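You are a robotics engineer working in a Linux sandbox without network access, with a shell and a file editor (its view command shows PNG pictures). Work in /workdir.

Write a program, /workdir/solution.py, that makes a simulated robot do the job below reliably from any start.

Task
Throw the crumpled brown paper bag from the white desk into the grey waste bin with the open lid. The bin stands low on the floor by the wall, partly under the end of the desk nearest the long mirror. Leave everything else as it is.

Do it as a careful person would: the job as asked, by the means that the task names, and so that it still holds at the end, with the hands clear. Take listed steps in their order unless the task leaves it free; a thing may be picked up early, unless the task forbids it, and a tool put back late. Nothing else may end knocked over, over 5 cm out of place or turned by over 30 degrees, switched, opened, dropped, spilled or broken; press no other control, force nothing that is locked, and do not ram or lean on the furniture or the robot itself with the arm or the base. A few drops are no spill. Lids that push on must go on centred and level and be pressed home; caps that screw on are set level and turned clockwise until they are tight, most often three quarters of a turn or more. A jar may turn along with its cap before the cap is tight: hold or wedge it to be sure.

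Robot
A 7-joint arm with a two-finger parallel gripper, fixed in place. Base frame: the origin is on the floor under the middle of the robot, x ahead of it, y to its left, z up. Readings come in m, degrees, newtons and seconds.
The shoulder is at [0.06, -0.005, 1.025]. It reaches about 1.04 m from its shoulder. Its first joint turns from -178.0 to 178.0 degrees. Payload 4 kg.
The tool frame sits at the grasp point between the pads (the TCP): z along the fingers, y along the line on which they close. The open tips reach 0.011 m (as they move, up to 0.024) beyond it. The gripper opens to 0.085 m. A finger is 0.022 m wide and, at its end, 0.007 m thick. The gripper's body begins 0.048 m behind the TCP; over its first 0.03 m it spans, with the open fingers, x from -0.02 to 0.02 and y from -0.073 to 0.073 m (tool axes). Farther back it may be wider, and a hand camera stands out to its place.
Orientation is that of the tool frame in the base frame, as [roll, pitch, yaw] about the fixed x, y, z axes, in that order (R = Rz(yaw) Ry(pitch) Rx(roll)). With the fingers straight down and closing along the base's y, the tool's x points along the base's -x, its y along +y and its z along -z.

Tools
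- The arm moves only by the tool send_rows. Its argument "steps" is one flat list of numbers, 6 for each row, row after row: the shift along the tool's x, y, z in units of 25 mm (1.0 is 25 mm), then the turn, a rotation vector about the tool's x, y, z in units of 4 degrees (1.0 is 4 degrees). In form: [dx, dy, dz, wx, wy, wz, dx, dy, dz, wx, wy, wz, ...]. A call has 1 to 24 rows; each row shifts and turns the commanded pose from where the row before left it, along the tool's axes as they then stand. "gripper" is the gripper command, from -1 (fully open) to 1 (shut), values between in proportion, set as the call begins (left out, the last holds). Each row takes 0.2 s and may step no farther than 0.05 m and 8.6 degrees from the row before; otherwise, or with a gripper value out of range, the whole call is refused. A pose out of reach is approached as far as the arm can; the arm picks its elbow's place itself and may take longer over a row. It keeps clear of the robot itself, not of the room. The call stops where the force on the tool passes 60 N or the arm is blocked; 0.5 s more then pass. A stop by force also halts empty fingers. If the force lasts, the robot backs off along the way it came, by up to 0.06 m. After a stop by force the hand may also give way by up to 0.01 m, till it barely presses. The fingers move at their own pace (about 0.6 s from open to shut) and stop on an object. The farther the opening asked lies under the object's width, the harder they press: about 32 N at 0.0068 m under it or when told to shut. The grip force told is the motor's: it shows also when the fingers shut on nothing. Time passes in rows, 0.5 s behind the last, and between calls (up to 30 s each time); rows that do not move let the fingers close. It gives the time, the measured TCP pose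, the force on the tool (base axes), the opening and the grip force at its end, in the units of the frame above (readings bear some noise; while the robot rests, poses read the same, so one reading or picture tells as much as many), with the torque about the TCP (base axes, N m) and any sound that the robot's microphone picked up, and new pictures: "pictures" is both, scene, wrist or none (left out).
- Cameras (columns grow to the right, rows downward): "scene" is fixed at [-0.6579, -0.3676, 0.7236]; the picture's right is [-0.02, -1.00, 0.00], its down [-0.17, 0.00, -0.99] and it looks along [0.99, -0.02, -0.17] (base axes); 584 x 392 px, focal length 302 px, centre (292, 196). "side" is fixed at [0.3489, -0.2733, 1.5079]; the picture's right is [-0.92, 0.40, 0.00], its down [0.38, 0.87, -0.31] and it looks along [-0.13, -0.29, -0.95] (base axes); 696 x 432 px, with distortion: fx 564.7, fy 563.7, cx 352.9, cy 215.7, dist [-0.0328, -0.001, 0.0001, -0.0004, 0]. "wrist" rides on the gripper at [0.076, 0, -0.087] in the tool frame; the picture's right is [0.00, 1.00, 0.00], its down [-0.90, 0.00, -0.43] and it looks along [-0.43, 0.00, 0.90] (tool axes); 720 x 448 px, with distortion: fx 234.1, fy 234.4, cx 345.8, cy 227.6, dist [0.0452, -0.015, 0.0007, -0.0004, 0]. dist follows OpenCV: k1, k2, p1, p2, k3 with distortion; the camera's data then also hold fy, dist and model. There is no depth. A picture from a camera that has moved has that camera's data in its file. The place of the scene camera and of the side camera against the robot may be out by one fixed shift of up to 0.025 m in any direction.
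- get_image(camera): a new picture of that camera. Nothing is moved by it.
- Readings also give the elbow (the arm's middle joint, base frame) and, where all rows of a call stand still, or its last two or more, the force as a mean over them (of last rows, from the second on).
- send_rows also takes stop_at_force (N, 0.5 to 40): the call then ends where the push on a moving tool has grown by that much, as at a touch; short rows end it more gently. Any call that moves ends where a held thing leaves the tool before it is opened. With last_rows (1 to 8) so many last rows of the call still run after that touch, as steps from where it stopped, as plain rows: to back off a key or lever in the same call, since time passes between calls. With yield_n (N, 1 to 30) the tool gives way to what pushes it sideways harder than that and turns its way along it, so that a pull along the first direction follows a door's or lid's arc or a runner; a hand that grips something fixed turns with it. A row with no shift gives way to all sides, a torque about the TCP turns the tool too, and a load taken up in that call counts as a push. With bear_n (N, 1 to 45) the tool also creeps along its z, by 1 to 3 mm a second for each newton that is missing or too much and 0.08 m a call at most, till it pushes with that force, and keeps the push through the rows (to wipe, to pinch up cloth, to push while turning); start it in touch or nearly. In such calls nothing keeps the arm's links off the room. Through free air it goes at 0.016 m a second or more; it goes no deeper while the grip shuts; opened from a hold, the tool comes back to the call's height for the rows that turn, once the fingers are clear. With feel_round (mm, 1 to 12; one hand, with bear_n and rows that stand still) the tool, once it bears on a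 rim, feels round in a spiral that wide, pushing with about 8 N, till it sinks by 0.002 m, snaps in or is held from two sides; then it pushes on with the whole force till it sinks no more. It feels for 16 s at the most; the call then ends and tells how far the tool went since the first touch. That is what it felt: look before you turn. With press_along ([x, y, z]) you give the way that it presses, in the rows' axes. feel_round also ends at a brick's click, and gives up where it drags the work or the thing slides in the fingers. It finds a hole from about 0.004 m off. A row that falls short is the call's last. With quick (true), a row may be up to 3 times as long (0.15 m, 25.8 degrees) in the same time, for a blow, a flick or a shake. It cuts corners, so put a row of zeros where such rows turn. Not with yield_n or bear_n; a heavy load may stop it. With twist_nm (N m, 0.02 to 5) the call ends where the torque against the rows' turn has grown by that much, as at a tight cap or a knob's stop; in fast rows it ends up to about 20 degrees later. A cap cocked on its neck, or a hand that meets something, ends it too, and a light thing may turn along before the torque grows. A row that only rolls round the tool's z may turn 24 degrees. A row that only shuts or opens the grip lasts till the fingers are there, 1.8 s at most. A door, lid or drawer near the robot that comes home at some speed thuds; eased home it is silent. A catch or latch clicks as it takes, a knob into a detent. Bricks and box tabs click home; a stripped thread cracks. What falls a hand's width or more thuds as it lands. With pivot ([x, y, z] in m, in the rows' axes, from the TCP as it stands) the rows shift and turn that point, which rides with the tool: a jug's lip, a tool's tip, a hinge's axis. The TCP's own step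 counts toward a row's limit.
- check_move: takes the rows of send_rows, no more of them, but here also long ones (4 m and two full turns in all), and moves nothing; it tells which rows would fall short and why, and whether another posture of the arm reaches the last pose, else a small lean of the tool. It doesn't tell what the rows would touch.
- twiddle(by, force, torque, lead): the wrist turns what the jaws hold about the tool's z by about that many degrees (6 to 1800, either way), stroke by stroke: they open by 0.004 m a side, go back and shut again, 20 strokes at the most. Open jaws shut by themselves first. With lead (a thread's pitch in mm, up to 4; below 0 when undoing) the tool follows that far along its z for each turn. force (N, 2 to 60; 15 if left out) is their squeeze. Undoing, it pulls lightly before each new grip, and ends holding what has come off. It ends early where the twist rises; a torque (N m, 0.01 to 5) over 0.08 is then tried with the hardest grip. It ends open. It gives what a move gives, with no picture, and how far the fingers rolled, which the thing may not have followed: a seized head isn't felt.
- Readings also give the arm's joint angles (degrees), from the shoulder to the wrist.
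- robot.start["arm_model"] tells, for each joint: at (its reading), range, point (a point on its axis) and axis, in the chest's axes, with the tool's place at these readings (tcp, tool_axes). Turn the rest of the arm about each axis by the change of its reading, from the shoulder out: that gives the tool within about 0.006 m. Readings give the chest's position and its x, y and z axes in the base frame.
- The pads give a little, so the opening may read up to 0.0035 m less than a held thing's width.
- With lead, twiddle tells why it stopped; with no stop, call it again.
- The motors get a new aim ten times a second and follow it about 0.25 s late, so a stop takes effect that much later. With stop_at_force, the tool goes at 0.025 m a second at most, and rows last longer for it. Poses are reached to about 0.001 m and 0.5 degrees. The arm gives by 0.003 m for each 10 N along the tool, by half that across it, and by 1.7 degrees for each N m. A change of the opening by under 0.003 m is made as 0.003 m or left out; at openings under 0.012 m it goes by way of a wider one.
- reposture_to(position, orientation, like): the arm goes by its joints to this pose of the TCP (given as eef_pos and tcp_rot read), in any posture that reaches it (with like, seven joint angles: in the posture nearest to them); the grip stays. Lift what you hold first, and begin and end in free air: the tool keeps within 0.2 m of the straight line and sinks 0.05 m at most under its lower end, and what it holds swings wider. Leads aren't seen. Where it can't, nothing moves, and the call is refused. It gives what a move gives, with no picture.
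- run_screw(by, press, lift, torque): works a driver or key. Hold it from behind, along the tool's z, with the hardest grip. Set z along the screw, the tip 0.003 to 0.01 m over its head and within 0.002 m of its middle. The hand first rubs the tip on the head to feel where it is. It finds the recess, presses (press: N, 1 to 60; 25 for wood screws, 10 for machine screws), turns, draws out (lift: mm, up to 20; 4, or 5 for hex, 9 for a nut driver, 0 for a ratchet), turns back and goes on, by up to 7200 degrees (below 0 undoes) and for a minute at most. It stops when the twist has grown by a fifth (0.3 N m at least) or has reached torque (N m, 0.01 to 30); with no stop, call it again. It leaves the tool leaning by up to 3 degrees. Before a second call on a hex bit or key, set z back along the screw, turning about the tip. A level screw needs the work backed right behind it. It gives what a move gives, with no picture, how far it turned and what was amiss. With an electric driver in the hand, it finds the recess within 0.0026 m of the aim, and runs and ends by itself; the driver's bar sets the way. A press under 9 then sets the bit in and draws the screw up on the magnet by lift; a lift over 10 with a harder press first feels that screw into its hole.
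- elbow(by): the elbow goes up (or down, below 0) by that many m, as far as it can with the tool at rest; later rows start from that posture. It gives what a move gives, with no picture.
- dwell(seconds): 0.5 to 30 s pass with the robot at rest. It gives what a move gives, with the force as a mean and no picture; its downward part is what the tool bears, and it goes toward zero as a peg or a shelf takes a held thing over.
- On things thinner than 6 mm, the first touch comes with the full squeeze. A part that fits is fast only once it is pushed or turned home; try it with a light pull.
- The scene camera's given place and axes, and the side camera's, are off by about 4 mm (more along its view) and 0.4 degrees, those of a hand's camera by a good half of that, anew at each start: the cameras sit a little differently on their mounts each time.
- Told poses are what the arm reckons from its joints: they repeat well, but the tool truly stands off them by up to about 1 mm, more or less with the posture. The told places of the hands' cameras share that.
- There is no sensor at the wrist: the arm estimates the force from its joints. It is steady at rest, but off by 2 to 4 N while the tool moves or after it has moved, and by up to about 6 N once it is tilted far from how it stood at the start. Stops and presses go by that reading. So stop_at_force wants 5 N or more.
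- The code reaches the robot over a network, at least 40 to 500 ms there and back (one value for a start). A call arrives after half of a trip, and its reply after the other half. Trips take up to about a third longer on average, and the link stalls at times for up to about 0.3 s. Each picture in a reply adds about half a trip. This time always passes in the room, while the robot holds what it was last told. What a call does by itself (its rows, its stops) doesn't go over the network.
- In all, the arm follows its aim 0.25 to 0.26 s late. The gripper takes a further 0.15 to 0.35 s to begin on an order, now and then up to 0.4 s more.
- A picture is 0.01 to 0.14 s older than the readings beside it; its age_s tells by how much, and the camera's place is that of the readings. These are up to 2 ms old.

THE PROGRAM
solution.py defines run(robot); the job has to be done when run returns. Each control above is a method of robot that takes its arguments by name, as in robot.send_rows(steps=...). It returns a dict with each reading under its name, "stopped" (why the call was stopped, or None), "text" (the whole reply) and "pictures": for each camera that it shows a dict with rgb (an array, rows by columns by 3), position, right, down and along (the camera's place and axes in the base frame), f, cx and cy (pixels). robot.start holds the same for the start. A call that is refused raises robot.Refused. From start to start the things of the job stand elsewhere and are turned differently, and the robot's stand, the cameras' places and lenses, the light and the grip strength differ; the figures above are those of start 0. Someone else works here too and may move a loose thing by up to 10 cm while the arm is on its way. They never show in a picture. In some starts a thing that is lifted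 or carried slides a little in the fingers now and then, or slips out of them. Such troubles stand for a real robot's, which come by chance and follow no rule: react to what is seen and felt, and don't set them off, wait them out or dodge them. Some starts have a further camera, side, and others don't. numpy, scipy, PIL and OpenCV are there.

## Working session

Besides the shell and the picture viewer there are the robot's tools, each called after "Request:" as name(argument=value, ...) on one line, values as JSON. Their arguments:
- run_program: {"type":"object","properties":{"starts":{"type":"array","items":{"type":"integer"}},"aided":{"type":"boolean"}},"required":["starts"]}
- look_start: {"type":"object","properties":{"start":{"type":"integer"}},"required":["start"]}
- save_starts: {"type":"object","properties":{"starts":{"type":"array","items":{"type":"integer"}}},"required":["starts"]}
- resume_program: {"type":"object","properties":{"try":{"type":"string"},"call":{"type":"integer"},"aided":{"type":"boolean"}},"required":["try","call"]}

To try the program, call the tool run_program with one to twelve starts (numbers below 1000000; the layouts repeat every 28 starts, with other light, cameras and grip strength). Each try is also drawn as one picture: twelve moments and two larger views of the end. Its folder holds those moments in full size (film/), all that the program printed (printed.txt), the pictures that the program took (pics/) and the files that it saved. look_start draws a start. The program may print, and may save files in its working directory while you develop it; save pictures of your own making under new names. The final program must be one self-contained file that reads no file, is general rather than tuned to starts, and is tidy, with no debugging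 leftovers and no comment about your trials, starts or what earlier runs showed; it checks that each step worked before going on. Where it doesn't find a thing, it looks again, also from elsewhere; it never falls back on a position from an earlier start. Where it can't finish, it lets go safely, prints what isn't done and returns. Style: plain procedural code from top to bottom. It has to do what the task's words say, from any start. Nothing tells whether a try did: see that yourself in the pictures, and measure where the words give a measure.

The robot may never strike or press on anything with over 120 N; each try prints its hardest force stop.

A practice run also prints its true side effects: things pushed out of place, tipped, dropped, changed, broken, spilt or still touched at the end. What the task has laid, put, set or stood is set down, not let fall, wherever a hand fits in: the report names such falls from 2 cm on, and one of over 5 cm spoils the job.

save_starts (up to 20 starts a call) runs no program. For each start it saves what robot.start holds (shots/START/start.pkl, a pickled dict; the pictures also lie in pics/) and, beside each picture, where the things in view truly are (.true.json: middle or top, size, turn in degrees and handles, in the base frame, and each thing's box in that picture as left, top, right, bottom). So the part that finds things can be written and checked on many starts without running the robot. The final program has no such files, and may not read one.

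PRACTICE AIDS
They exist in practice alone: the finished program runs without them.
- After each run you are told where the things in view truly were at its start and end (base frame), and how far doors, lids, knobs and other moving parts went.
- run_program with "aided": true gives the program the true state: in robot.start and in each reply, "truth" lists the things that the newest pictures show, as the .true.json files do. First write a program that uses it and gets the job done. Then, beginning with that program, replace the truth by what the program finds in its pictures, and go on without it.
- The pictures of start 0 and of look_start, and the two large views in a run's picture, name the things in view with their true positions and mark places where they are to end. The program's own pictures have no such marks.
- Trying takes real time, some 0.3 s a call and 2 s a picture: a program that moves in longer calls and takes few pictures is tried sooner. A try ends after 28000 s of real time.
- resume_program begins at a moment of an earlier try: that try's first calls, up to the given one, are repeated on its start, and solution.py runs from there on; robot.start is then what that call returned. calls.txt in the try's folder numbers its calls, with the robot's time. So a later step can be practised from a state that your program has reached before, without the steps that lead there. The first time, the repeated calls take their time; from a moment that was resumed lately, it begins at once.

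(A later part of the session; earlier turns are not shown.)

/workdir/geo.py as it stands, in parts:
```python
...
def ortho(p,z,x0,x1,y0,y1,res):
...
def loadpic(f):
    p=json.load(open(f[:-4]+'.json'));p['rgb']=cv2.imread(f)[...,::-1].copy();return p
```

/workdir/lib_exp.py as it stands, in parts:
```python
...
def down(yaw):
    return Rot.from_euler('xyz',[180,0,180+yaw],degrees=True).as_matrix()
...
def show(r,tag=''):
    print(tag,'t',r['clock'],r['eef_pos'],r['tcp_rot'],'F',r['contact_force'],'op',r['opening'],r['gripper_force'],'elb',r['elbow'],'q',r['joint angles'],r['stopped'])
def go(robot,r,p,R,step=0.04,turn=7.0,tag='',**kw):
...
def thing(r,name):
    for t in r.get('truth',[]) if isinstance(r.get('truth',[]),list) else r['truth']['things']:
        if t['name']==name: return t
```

View /workdir/runs/003_start0/film.png

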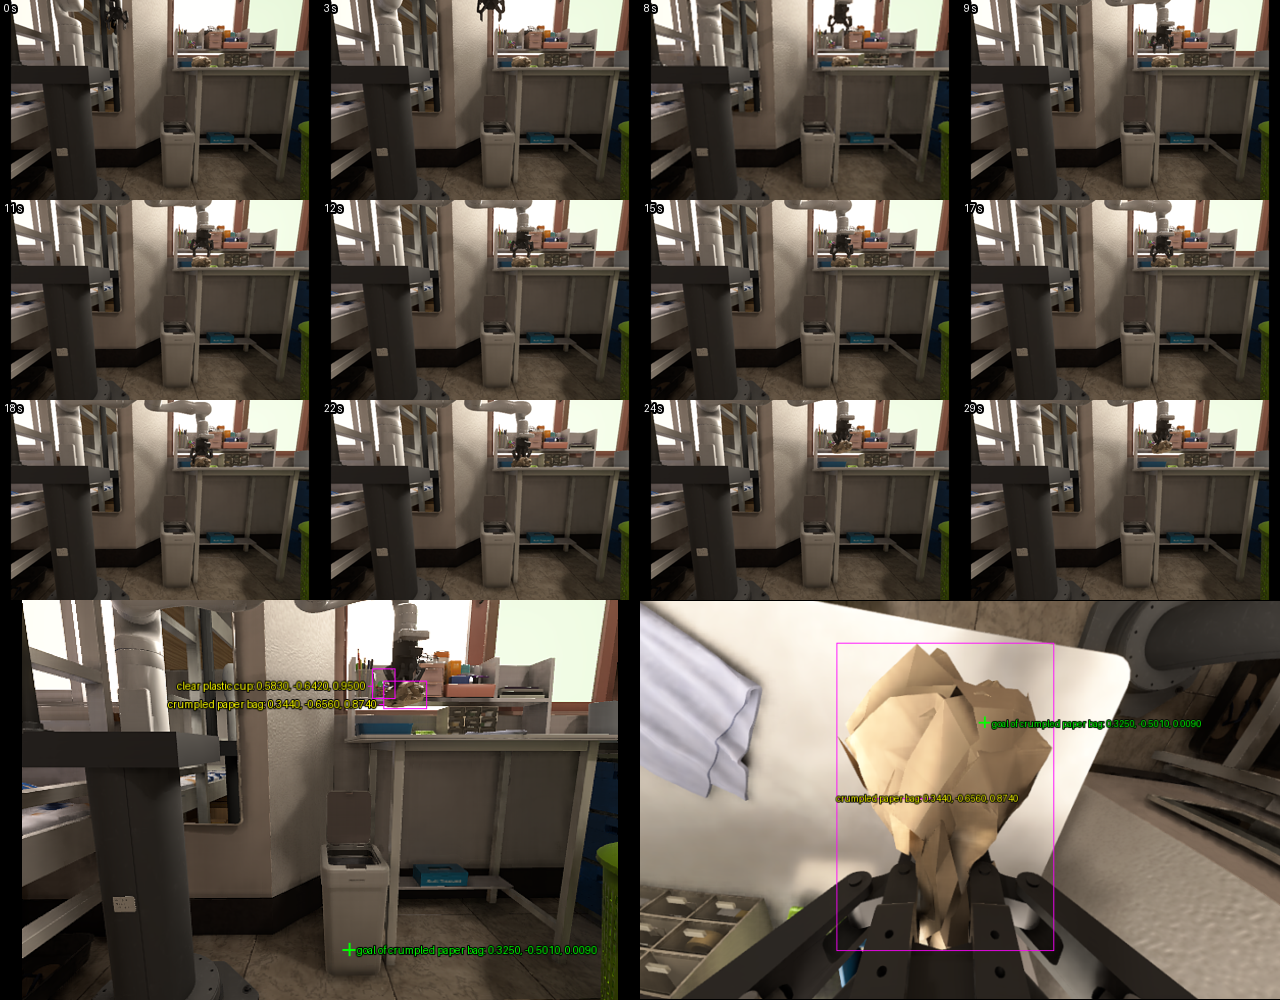

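```bash
cd /workdir; cat > mont.py <<'E'
import sys,cv2,numpy as np
def mont(fs,out,cols=3,w=600,labels=None):
    ims=[]
    for k,f in enumerate(fs):
        im=cv2.imread(f) if isinstance(f,str) else f
        im=cv2.resize(im,(w,int(w*0.63)),interpolation=cv2.INTER_AREA)
        t=labels[k] if labels else ('/'.join([f.split('/')[-3],f.split('/')[-1]]) if isinstance(f,str) else str(k))
        cv2.putText(im,t,(4,16),0,0.5,(0,255,255),1);ims.append(im)
    while len(ims)%cols: ims.append(ims[0]*0)
    cv2.imwrite(out,np.vstack([np.hstack(ims[k:k+cols]) for k in range(0,len(ims),cols)]))
if __name__=='__main__':
    mont(sys.argv[3:],'pics/m.jpg',int(sys.argv[1]),int(sys.argv[2]))
E
P=runs/003_start0/pics; python3 mont.py 3 560 $P/001_wrist.png $P/002_wrist.png $P/005_wrist.png $P/007_wrist.png $P/009_wrist.png $P/011_wrist.png $P/012_wrist.png $P/013_wrist.png $P/014_side.png
```

```text
(no output)
```

View /workdir/pics/m.jpg

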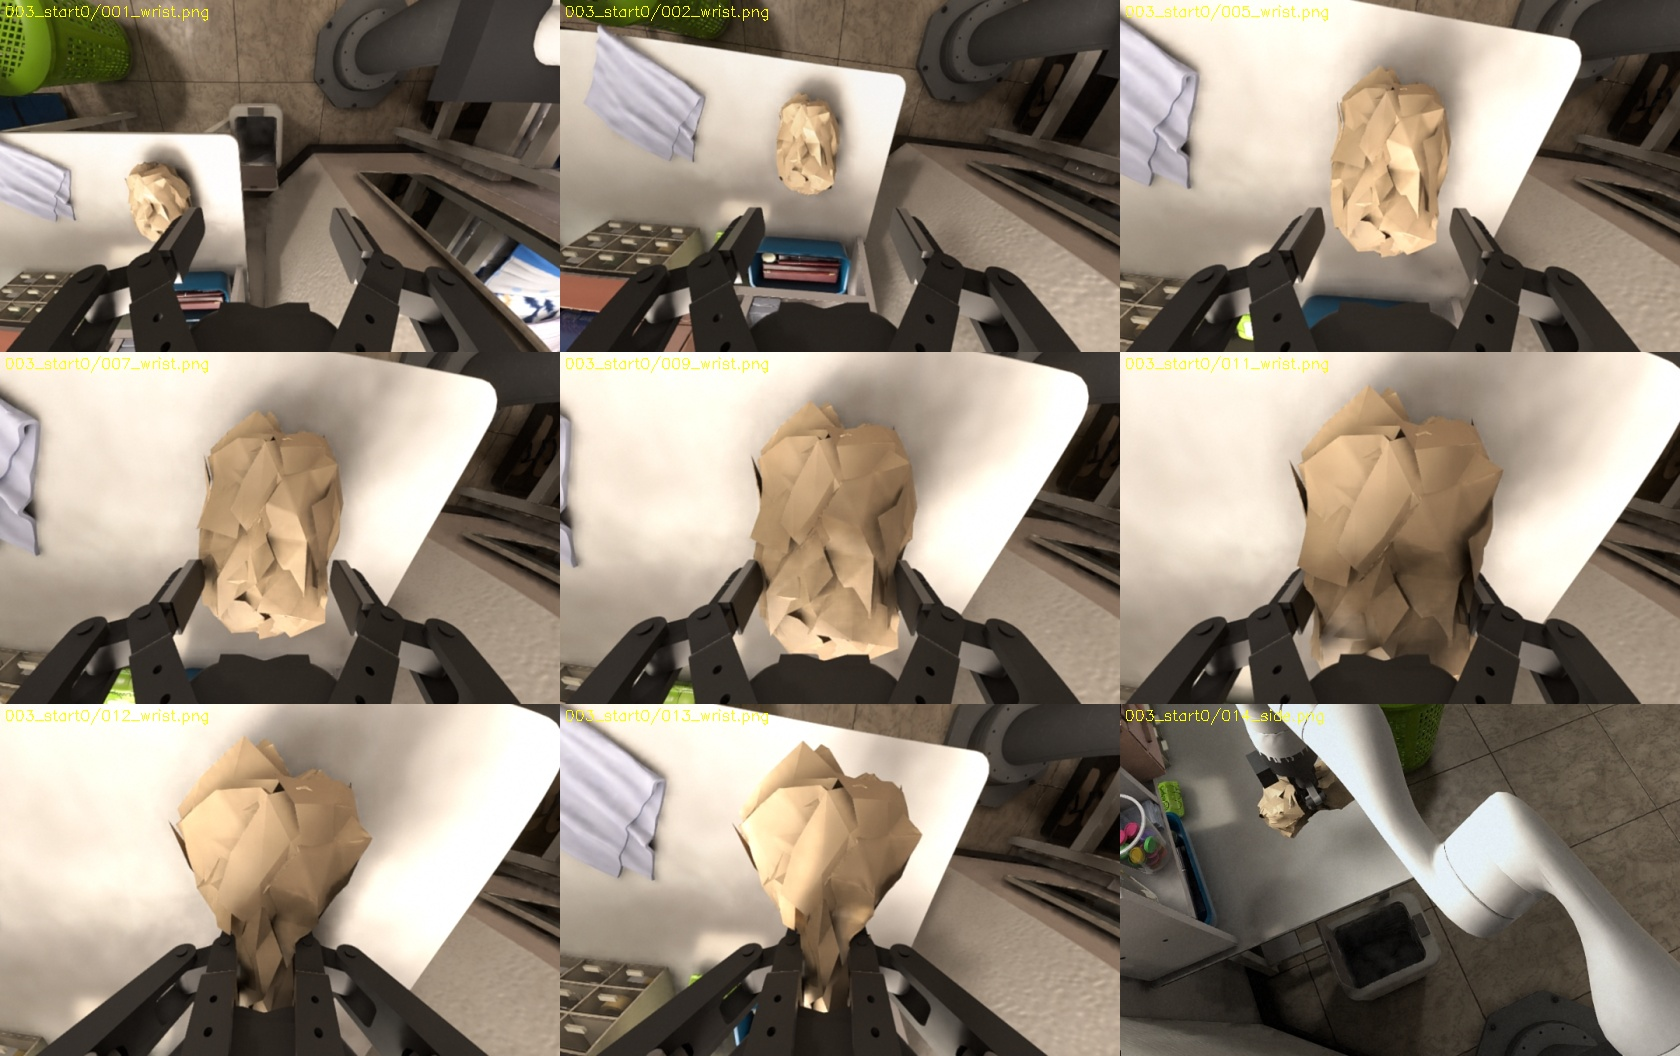

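```bash
cd /workdir; cat >> lib_exp.py <<'E'
def lean(yaw,az,deg):
    # top of the tool leans toward azimuth az
    a=np.radians(az);ax=np.array([-np.sin(a),np.cos(a),0])
    return Rot.from_rotvec(ax*np.radians(deg)).as_matrix()@down(yaw)
E
cat lib_exp.py > solution.py; cat >> solution.py <<'E'
def run(robot):
    r=robot.start
    b=thing(r,'crumpled paper bag');w=np.array(thing(r,'grey waste bin')['top'])
    c=np.array(b['centre'])
    C=c+[-0.133,0.154,0];C[2]=0
    r=go(robot,r,C+[0.08,0.11,1.0],down(0),pictures='both')
    r=robot.elbow(by=0.3);show(r,'elbow');print(r['text'])
    az=np.degrees(np.arctan2(-c[1],0.06-c[0]))
    # looks at the bin with the empty hand
    R=lean(0,az,25)
    r=go(robot,r,C+[0.08,0.12,0.85],R,pictures='both')
    r=go(robot,r,[w[0]-0.05,w[1]+0.11,0.65],R,pictures='both')
    r=go(robot,r,[w[0],w[1]+0.03,0.52],lean(0,100,30),pictures='both')
    r=go(robot,r,[w[0],w[1],0.44],lean(0,100,30),pictures='both')
    r=go(robot,r,[w[0]-0.05,w[1]+0.11,0.65],R)
    r=go(robot,r,C+[0.08,0.12,0.9],R)
    R=lean(8,az,14)
    r=go(robot,r,c-R[:,2]*0.13,R,pictures='wrist')
    r=go(robot,r,c-R[:,2]*0.06,R,pictures='wrist')
    r=go(robot,r,c,R,step=0.006,pictures='wrist')
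    r=robot.send_rows(steps=[0]*6,gripper=1,pictures='wrist');show(r);print(thing(r,'crumpled paper bag'))
    r=go(robot,r,c-R[:,2]*0.07,R,step=0.02,pictures='wrist')
    r=go(robot,r,C+[0.08,0.12,0.85],lean(0,az,25),pictures='both')
    r=go(robot,r,[w[0]-0.05,w[1]+0.13,0.65],lean(0,az,25),pictures='both')
    r=go(robot,r,[w[0],w[1]+0.03,0.50],lean(0,110,30),pictures='both')
    r=go(robot,r,[w[0],w[1]+0.005,0.39],lean(0,110,30),step=0.02,pictures='both');print(thing(r,'crumpled paper bag'))
    r=robot.send_rows(steps=[0]*6,gripper=-1,pictures='both');show(r);print(r['text'],thing(r,'crumpled paper bag'))
    r=robot.dwell(seconds=1)
    r=go(robot,r,[w[0],w[1]+0.03,0.52],lean(0,100,30),pictures='both');print(thing(r,'crumpled paper bag'))
    r=go(robot,r,[w[0]-0.05,w[1]+0.13,0.65],lean(0,az,25),pictures='both')
E
```

```text
(no output)
```

Request:
run_program(starts=[3], aided=true)

```text
start 3: the program ran to its end; ended at 41 s after 21 calls; force stops 0; side effects: none; picture: runs/004_start3/film.png
truly, at the start (base frame, m): crumpled paper bag middle [0.398, -0.659, 0.783]; grey waste bin top [0.478, -0.501, 0.009], turned -90.0 degrees
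truly, at the end (base frame, m): crumpled paper bag middle [0.466, -0.469, 0.039]; grey waste bin top [0.478, -0.501, 0.009], turned -90.0 degrees; bin lid middle [0.584, -0.501, 0.462], turned to 92.0 degrees (shut 0.0, open 92.0); bin button middle [0.363, -0.501, 0.363], slid to -0.0 (shut 0.0, open 0.005); black ballpoint pen middle [0.636, -0.638, 0.788], turned -91.0 degrees; crayon box middle [0.641, -0.645, 0.769], turned -89.0 degrees; red ballpoint pen middle [0.655, -0.635, 0.788], turned -86.0 degrees; blue pencil tray middle [0.672, -0.657, 0.778], turned -89.0 degrees; brown pencil middle [0.684, -0.655, 0.791], turned -87.0 degrees; dark red pencil tin middle [0.694, -0.655, 0.771], turned -89.0 degrees; orange game counter middle [0.633, -0.629, 0.907], turned -90.0 degrees; red game counter middle [0.62, -0.636, 0.914], turned -89.0 degrees; pink game counter middle [0.629, -0.627, 0.924], turned -83.0 degrees; yellow game counter middle [0.617, -0.64, 0.93], turned -88.0 degrees; black ballpoint pen middle [0.647, -0.57, 0.968], turned -90.0 degrees; yellow game counter middle [0.622, -0.652, 0.919], turned -89.0 degrees
truly, parts that move: bin lid turns from 0 (shut) to 92 (open) degrees: 92 at the start, 92 to 92 on the way, 92 at the end; bin button slides from 0 (shut) to 5 (open) mm: -0 at the start, -0 to -0 on the way, -0 at the end
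6], [0.456, -0.613, 0.78], [0.319, -0.657, 0.77], [0.334, -0.708, 0.782]], 'top_z': 0.821}
 t 26.4 [0.3899, -0.6427, 0.8412] [-167.3, 4.2, -171.3] F [0.1, -1.2, -0.4] op 0.0172 22.1 elb [0.303, -0.2801, 1.2241] q [-48.0, 61.2, 40.5, 53.5, -40.4, 62.9, -89.6] None
 t 28.7 [0.3449, -0.385, 0.8502] [-157.7, 11.2, -178.0] F [0.4, -2.0, 0.9] op 0.0164 20.1 elb [0.2422, -0.0981, 1.3911] q [-26.5, 29.0, 32.0, 123.2, -58.0, 12.3, -73.2] None
 t 30.8 [0.4287, -0.3712, 0.65] [-157.2, 11.2, -177.6] F [-0.3, -1.4, 0.2] op 0.0164 19.7 elb [0.2881, -0.287, 1.2319] q [-50.6, 60.7, -15.4, 113.5, -49.5, -27.5, -83.3] None
 t 32.4 [0.4776, -0.4711, 0.4999] [-151.7, 10.0, -177.3] F [0.7, -1.3, 0.7] op 0.0164 19.8 elb [0.3401, -0.3112, 1.0711] q [-47.3, 83.8, -8.1, 83.5, -50.1, -24.2, -79.2] None
 t 34.3 [0.4773, -0.496, 0.3902] [-151.3, 9.7, -177.4] F [0.3, -2.8, 0.8] op 0.0164 19.8 elb [0.342, -0.3048, 0.958] q [-46.5, 99.2, -4.7, 64.3, -52.6, -19.6, -76.6] None
{'name': 'crumpled paper bag', 'centre': [0.48, -0.505, 0.372], 'corners': [[0.55, -0.531, 0.379], [0.536, -0.458, 0.366], [0.403, -0.484, 0.368], [0.409, -0.537, 0.374]], 'top_z': 0.416}
 t 35.8 [0.4772, -0.4958, 0.3903] [-151.3, 9.7, -177.4] F [0.2, -2.6, 1.0] op 0.0853 0.1 elb [0.342, -0.3048, 0.958] q [-46.6, 99.2, -4.7, 64.4, -52.5, -19.6, -76.6] None
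clock: 35.8
eef_pos: [0.4772, -0.4958, 0.3903]
tcp_rot: [-151.3, 9.7, -177.4]
contact_force: [0.2, -2.6, 1.0]
mean force: [0.2, -2.61, 0.9]
wrist_torque: [0.39, 0.1, 0.03]
opening: 0.0853
gripper_force: 0.1
joint angles: [-46.6, 99.2, -4.7, 64.4, -52.5, -19.6, -76.6]
elbow: [0.342, -0.3048, 0.958]
joints allow a turn about the tool's z of: [160.0, -360.0]
chest position: [0.0, 0.0, 1.025]
chest axes: [[1.0, 0.0, 0.0], [0.0, 1.0, 0.0], [0.0, 0.0, 1.0]] {'name': 'crumpled paper bag', 'centre': [0.466, -0.469, 0.04], 'corners': [[0.534, -0.501, 0.039], [0.529, -0.427, 0.035], [0.391, -0.443, 0.044], [0.394, -0.495, 0.044]], 'top_z': 0.082}
 t 39.0 [0.4784, -0.4713, 0.5203] [-150.3, 5.0, -178.9] F [-0.2, -1.8, 0.1] op 0.0853 0.0 elb [0.3779, -0.268, 1.0889] q [-39.4, 81.2, -0.3, 82.5, -70.0, -20.7, -68.0] None
{'name': 'crumpled paper bag', 'centre': [0.466, -0.469, 0.039], 'corners': [[0.534, -0.502, 0.038], [0.53, -0.428, 0.036], [0.391, -0.444, 0.045], [0.395, -0.496, 0.043]], 'top_z': 0.081}
 t 40.8 [0.4281, -0.3719, 0.6504] [-157.5, 10.9, -177.7] F [0.7, -2.3, 1.1] op 0.0853 0.0 elb [0.291, -0.2819, 1.2349] q [-49.8, 60.3, -14.2, 113.3, -49.8, -26.1, -83.6] None
```

```bash
cd /workdir; grep ' t ' runs/004_start3/printed.txt | head -13| cut -c1-200; P=runs/004_start3/pics; python3 mont.py 4 470 $(ls $P/*_wrist.png | tail -n +2)
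```

```text
 t 2.2 [0.3446, -0.3961, 0.9996] [179.8, -0.1, -179.9] F [-0.4, -1.2, 0.7] op 0.0853 0.1 elb [0.285, -0.0941, 1.3681] q [-20.7, 34.6, 58.5, 81.9, -29.4, 80.0, -100.1] None
elbow t 4.0 [0.3448, -0.3955, 1.0002] [-179.9, 0.0, -179.9] F [-0.4, -1.3, 0.2] op 0.0853 0.1 elb [0.2249, -0.1169, 1.3939] q [-33.5, 28.2, 33.4, 81.6, -15.6, 74.7, -112.1] None
 t 6.0 [0.3446, -0.384, 0.849] [-157.6, 11.2, -177.9] F [0.0, -1.4, 0.9] op 0.0853 0.1 elb [0.2401, -0.0999, 1.3919] q [-27.4, 28.9, 30.7, 123.5, -57.9, 11.4, -73.1] None
 t 8.2 [0.4284, -0.3915, 0.6506] [-157.6, 11.0, -177.9] F [-0.4, -1.9, 1.9] op 0.0853 0.1 elb [0.284, -0.2889, 1.233] q [-51.3, 60.5, -13.5, 110.8, -51.3, -23.8, -80.2] None
 t 9.9 [0.4794, -0.4719, 0.5208] [-150.2, 5.2, -178.6] F [-0.9, -2.4, 0.1] op 0.0853 0.1 elb [0.379, -0.2658, 1.0902] q [-39.0, 81.1, 0.4, 82.5, -69.2, -20.1, -69.0] None
 t 11.3 [0.4773, -0.5005, 0.4399] [-150.3, 4.9, -178.6] F [-0.4, -1.7, 0.1] op 0.0853 0.1 elb [0.379, -0.274, 1.0049] q [-39.9, 92.7, 3.4, 68.4, -74.8, -16.5, -63.4] None
 t 13.5 [0.4277, -0.3913, 0.65] [-157.7, 11.3, -177.9] F [-0.4, -2.9, 0.8] op 0.0853 0.0 elb [0.2819, -0.2901, 1.233] q [-51.7, 60.5, -13.7, 111.0, -50.1, -23.8, -81.1] None
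 t 15.8 [0.3464, -0.3844, 0.9] [-157.7, 11.0, -178.0] F [0.2, -1.1, 1.4] op 0.0853 0.1 elb [0.2361, -0.053, 1.403] q [-14.3, 25.3, 47.7, 120.0, -43.1, 22.4, -87.7] None
 t 17.8 [0.3842, -0.631, 0.9101] [-166.8, 4.6, -171.2] F [0.5, -1.9, 0.0] op 0.0853 0.1 elb [0.294, -0.2591, 1.2602] q [-46.8, 55.4, 43.2, 53.6, -39.4, 68.3, -89.9] None
 t 19.1 [0.3918, -0.6461, 0.8416] [-166.6, 4.4, -171.7] F [-0.2, -0.8, 0.1] op 0.0853 0.3 elb [0.3051, -0.2791, 1.2229] q [-47.7, 61.4, 41.3, 53.6, -41.3, 62.3, -89.7] None
 t 21.9 [0.3982, -0.6613, 0.7884] [-166.3, 4.5, -171.3] F [-0.2, -0.5, 5.8] op 0.0855 0.8 elb [0.309, -0.2991, 1.1858] q [-49.2, 66.9, 39.6, 50.7, -42.8, 58.8, -89.4] None
 t 24.5 [0.3987, -0.6617, 0.7927] [-165.9, 4.8, -171.5] F [-0.4, -0.1, 11.5] op 0.0267 21.9 elb [0.3081, -0.297, 1.19] q [-49.1, 66.4, 39.5, 51.3, -42.9, 58.3, -89.4] None
 t 26.4 [0.3899, -0.6427, 0.8412] [-167.3, 4.2, -171.3] F [0.1, -1.2, -0.4] op 0.0172 22.1 elb [0.303, -0.2801, 1.2241] q [-48.0, 61.2, 40.5, 53.5, -40.4, 62.9, -89.6] None
```

View /workdir/pics/m.jpg

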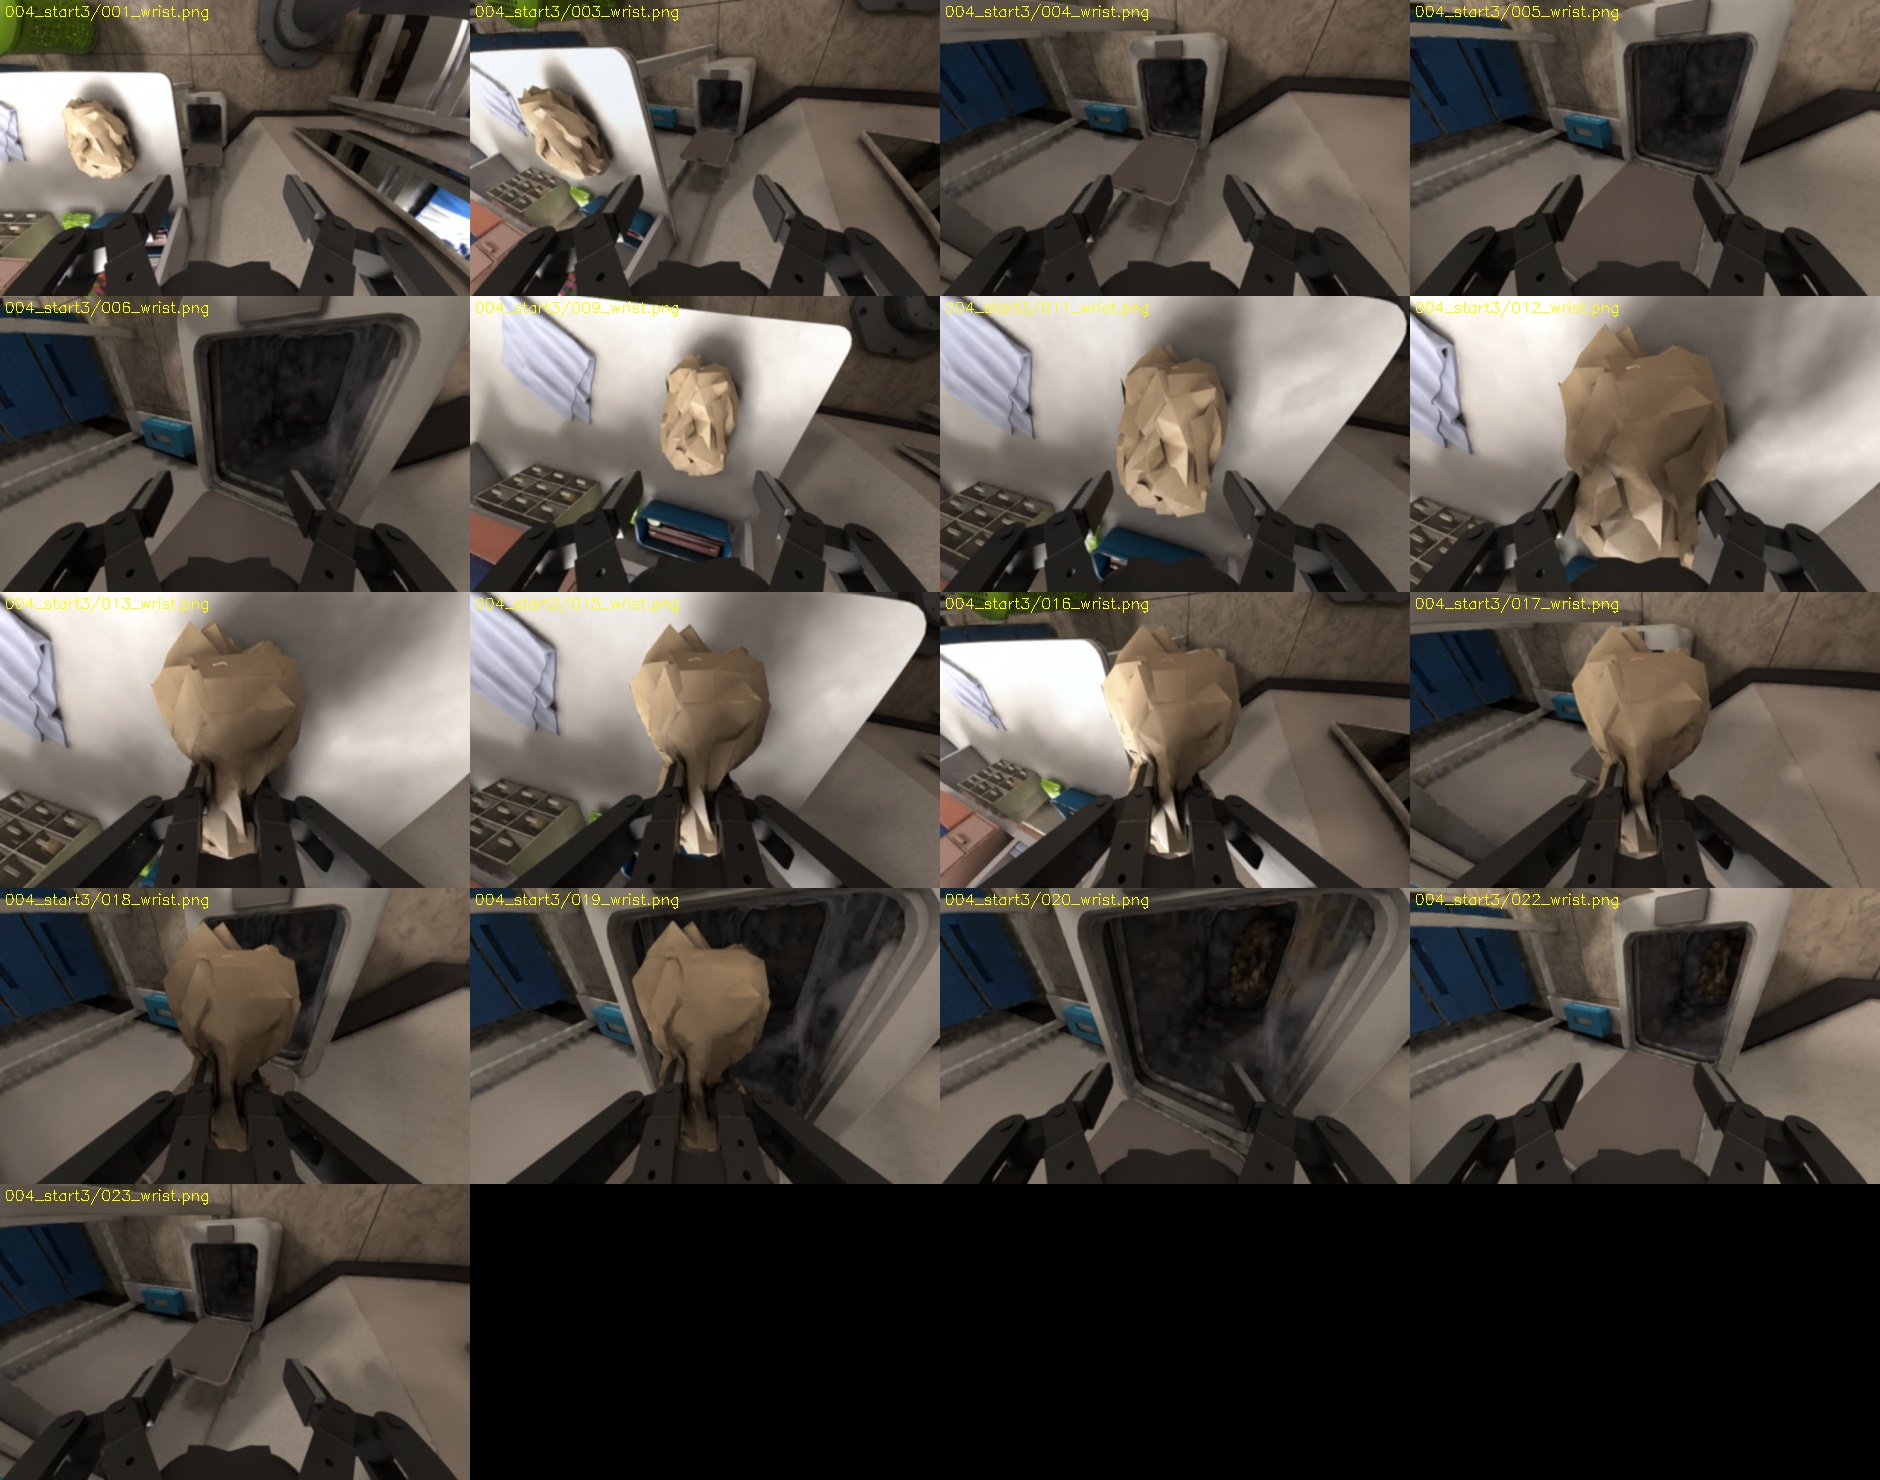

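View /workdir/runs/004_start3/film.png

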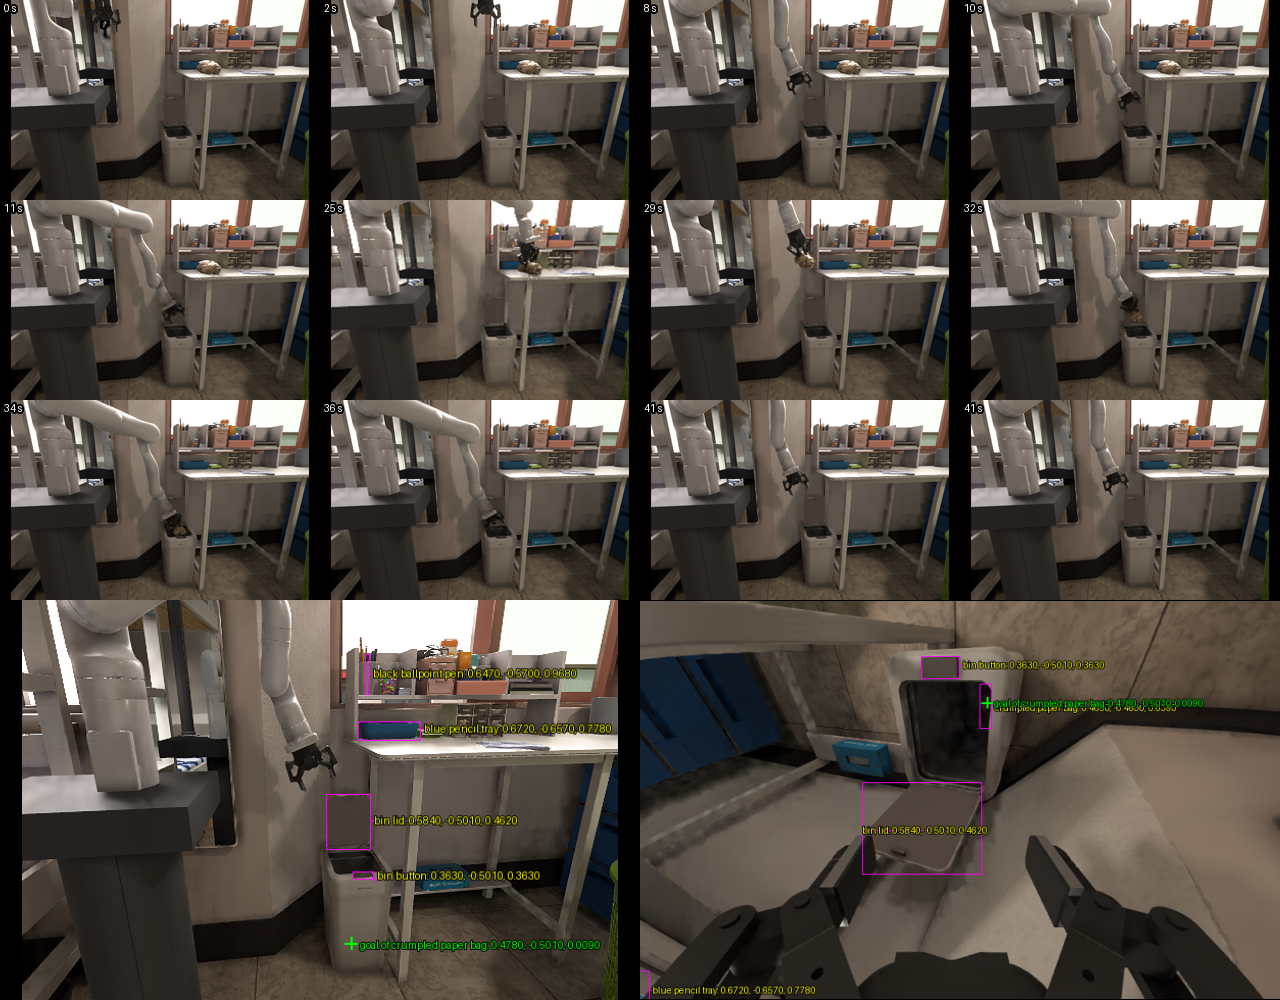

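```bash
cd /workdir; python3 -c "
from geo import *
P='runs/004_start3/pics/'
rows=[]
for z in (0.345,0.365):
  a=[]
  for n in (1,3,4,5,6):
    p=loadpic(P+f'{n:03d}_wrist.png');p['rgb']=(255*(p['rgb']/255.)**0.6).astype(np.uint8)
    a.append(ortho(p,z,0.30,0.68,-0.66,-0.34,0.001))
  rows.append(np.hstack(a))
a=[]
for n in (1,3,9,11,16):
    p=loadpic(P+f'{n:03d}_wrist.png')
    a.append(ortho(p,0.745,0.20,0.58,-0.76,-0.44,0.001))
rows.append(np.hstack(a))
w=min(r.shape[1] for r in rows)
cv2.imwrite('pics/o.jpg',np.vstack([r[:,:w] for r in rows]))
"
```

```text
(no output)
```

View /workdir/pics/o.jpg

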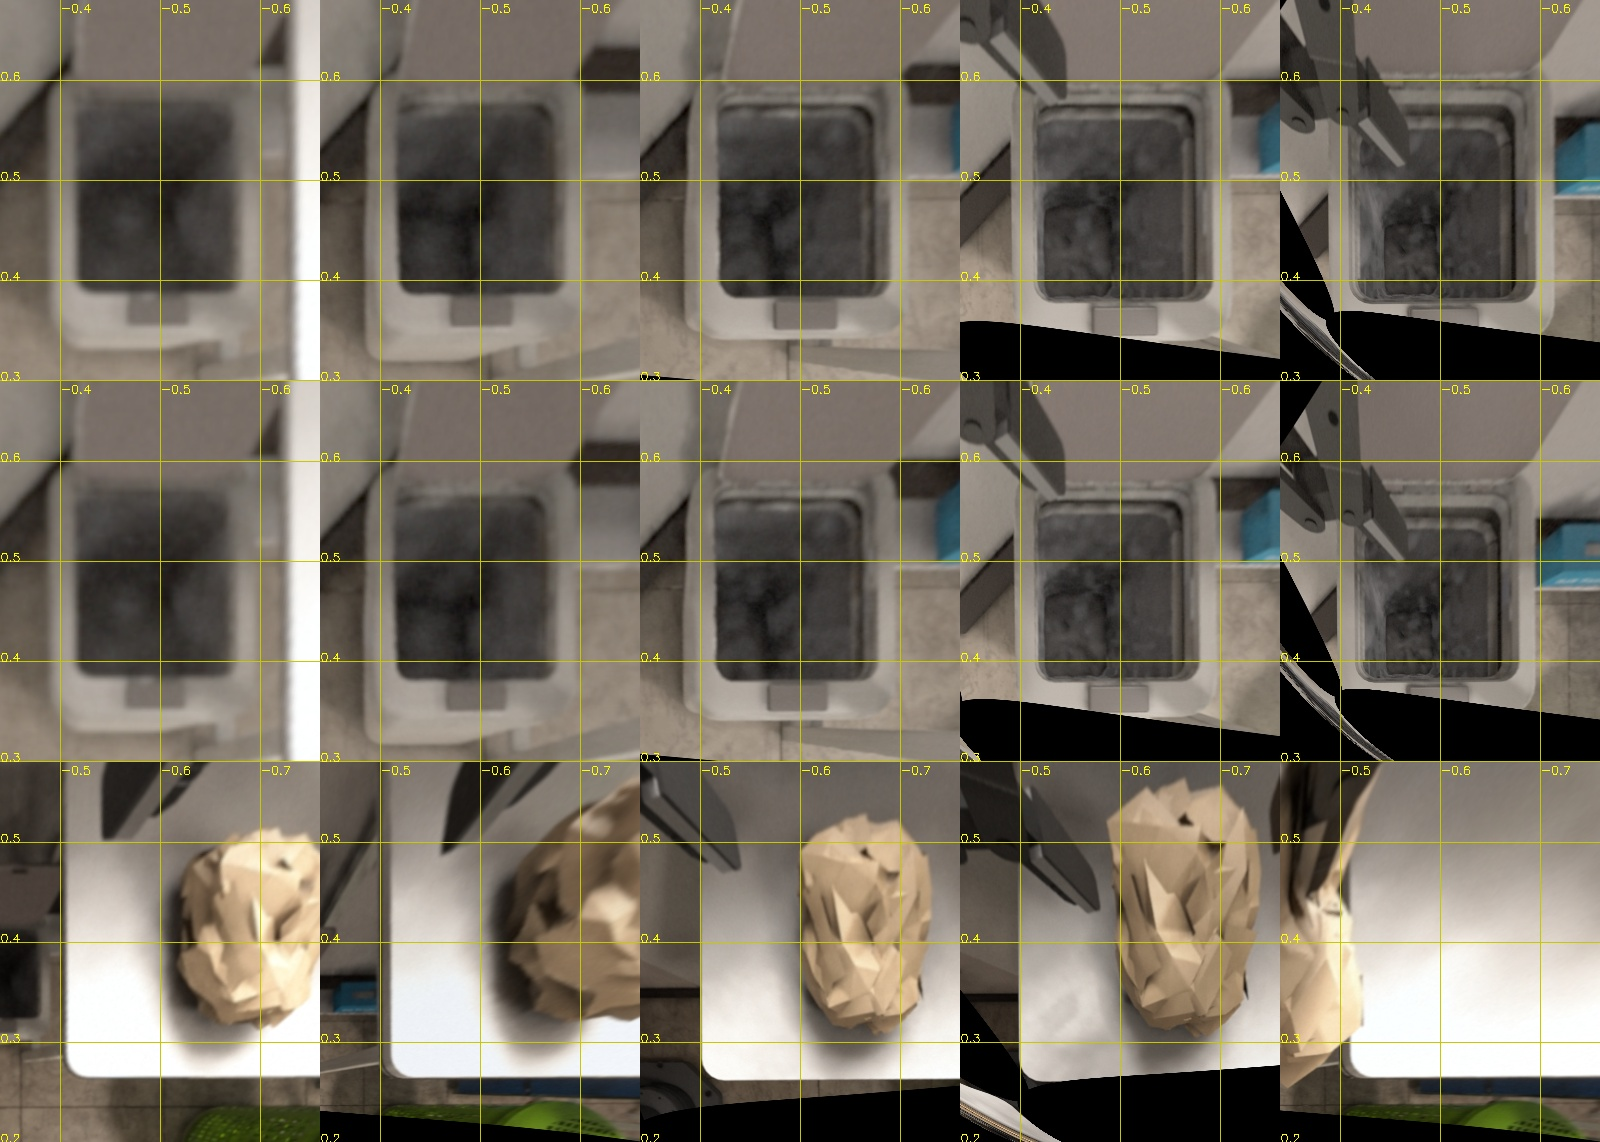

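```bash
cd /workdir; python3 -c "
from geo import *
P='runs/004_start3/pics/'
a=[]
for n in (3,4,23):
    p=loadpic(P+f'{n:03d}_wrist.png');p['rgb']=(255*(p['rgb']/255.)**0.6).astype(np.uint8)
    a.append(ortho(p,0.0,0.2,1.0,-0.75,0.05,0.0016))
cv2.imwrite('pics/o.jpg',np.hstack(a))
"
```

```text
(no output)
```

View /workdir/pics/o.jpg

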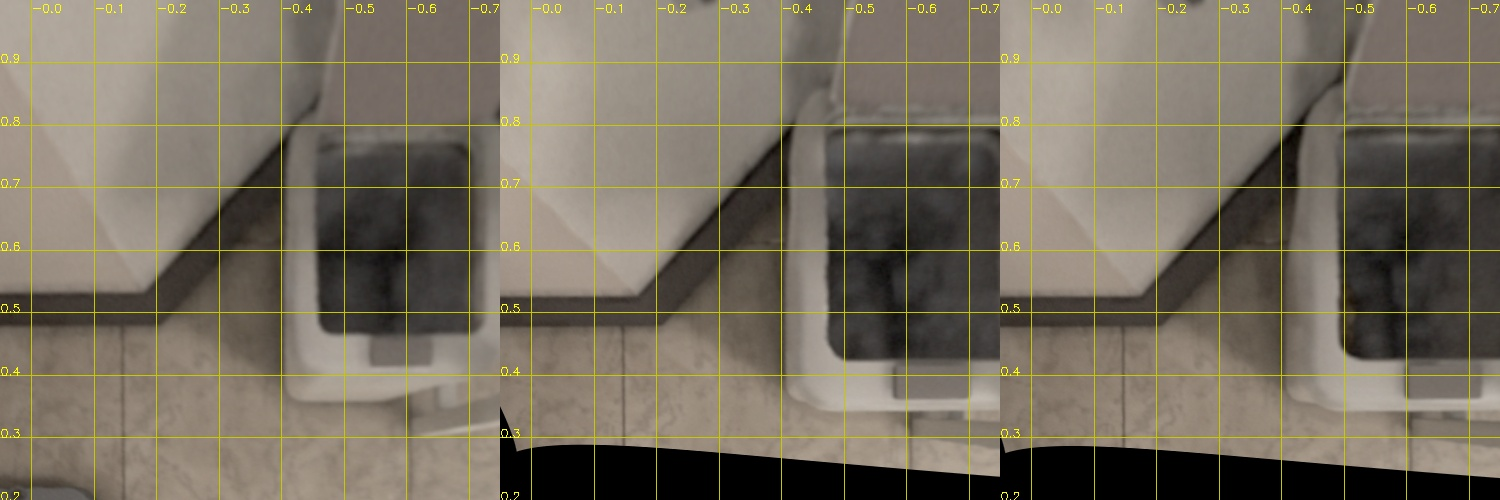

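Request:
save_starts(starts=[28,29,30,31,32,36,38,41,44,52,54,55,58,60,64,69,80,92,1000,1001])

```text
shots/28: start.pkl, pics/000_scene.true.json, pics/000_wrist.true.json, pics/000_side.true.json
shots/29: start.pkl, pics/000_scene.true.json, pics/000_wrist.true.json, pics/000_side.true.json
shots/30: start.pkl, pics/000_scene.true.json, pics/000_wrist.true.json, pics/000_side.true.json
shots/31: start.pkl, pics/000_scene.true.json, pics/000_wrist.true.json, pics/000_side.true.json
shots/32: start.pkl, pics/000_scene.true.json, pics/000_wrist.true.json, pics/000_side.true.json
shots/36: start.pkl, pics/000_scene.true.json, pics/000_wrist.true.json, pics/000_side.true.json
shots/38: start.pkl, pics/000_scene.true.json, pics/000_wrist.true.json, pics/000_side.true.json
shots/41: start.pkl, pics/000_scene.true.json, pics/000_wrist.true.json, pics/000_side.true.json
shots/44: start.pkl, pics/000_scene.true.json, pics/000_wrist.true.json, pics/000_side.true.json
shots/52: start.pkl, pics/000_scene.true.json, pics/000_wrist.true.json, pics/000_side.true.json
shots/54: start.pkl, pics/000_scene.true.json, pics/000_wrist.true.json, pics/000_side.true.json
shots/55: start.pkl, pics/000_scene.true.json, pics/000_wrist.true.json, pics/000_side.true.json
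shots/58: start.pkl, pics/000_scene.true.json, pics/000_wrist.true.json, pics/000_side.true.json
shots/60: start.pkl, pics/000_scene.true.json, pics/000_wrist.true.json, pics/000_side.true.json
shots/64: start.pkl, pics/000_scene.true.json, pics/000_wrist.true.json, pics/000_side.true.json
shots/69: start.pkl, pics/000_scene.true.json, pics/000_wrist.true.json, pics/000_side.true.json
shots/80: start.pkl, pics/000_scene.true.json, pics/000_wrist.true.json, pics/000_side.true.json
shots/92: start.pkl, pics/000_scene.true.json, pics/000_wrist.true.json, pics/000_side.true.json
shots/1000: start.pkl, pics/000_scene.true.json, pics/000_wrist.true.json, pics/000_side.true.json
shots/1001: start.pkl, pics/000_scene.true.json, pics/000_wrist.true.json, pics/000_side.true.json
```

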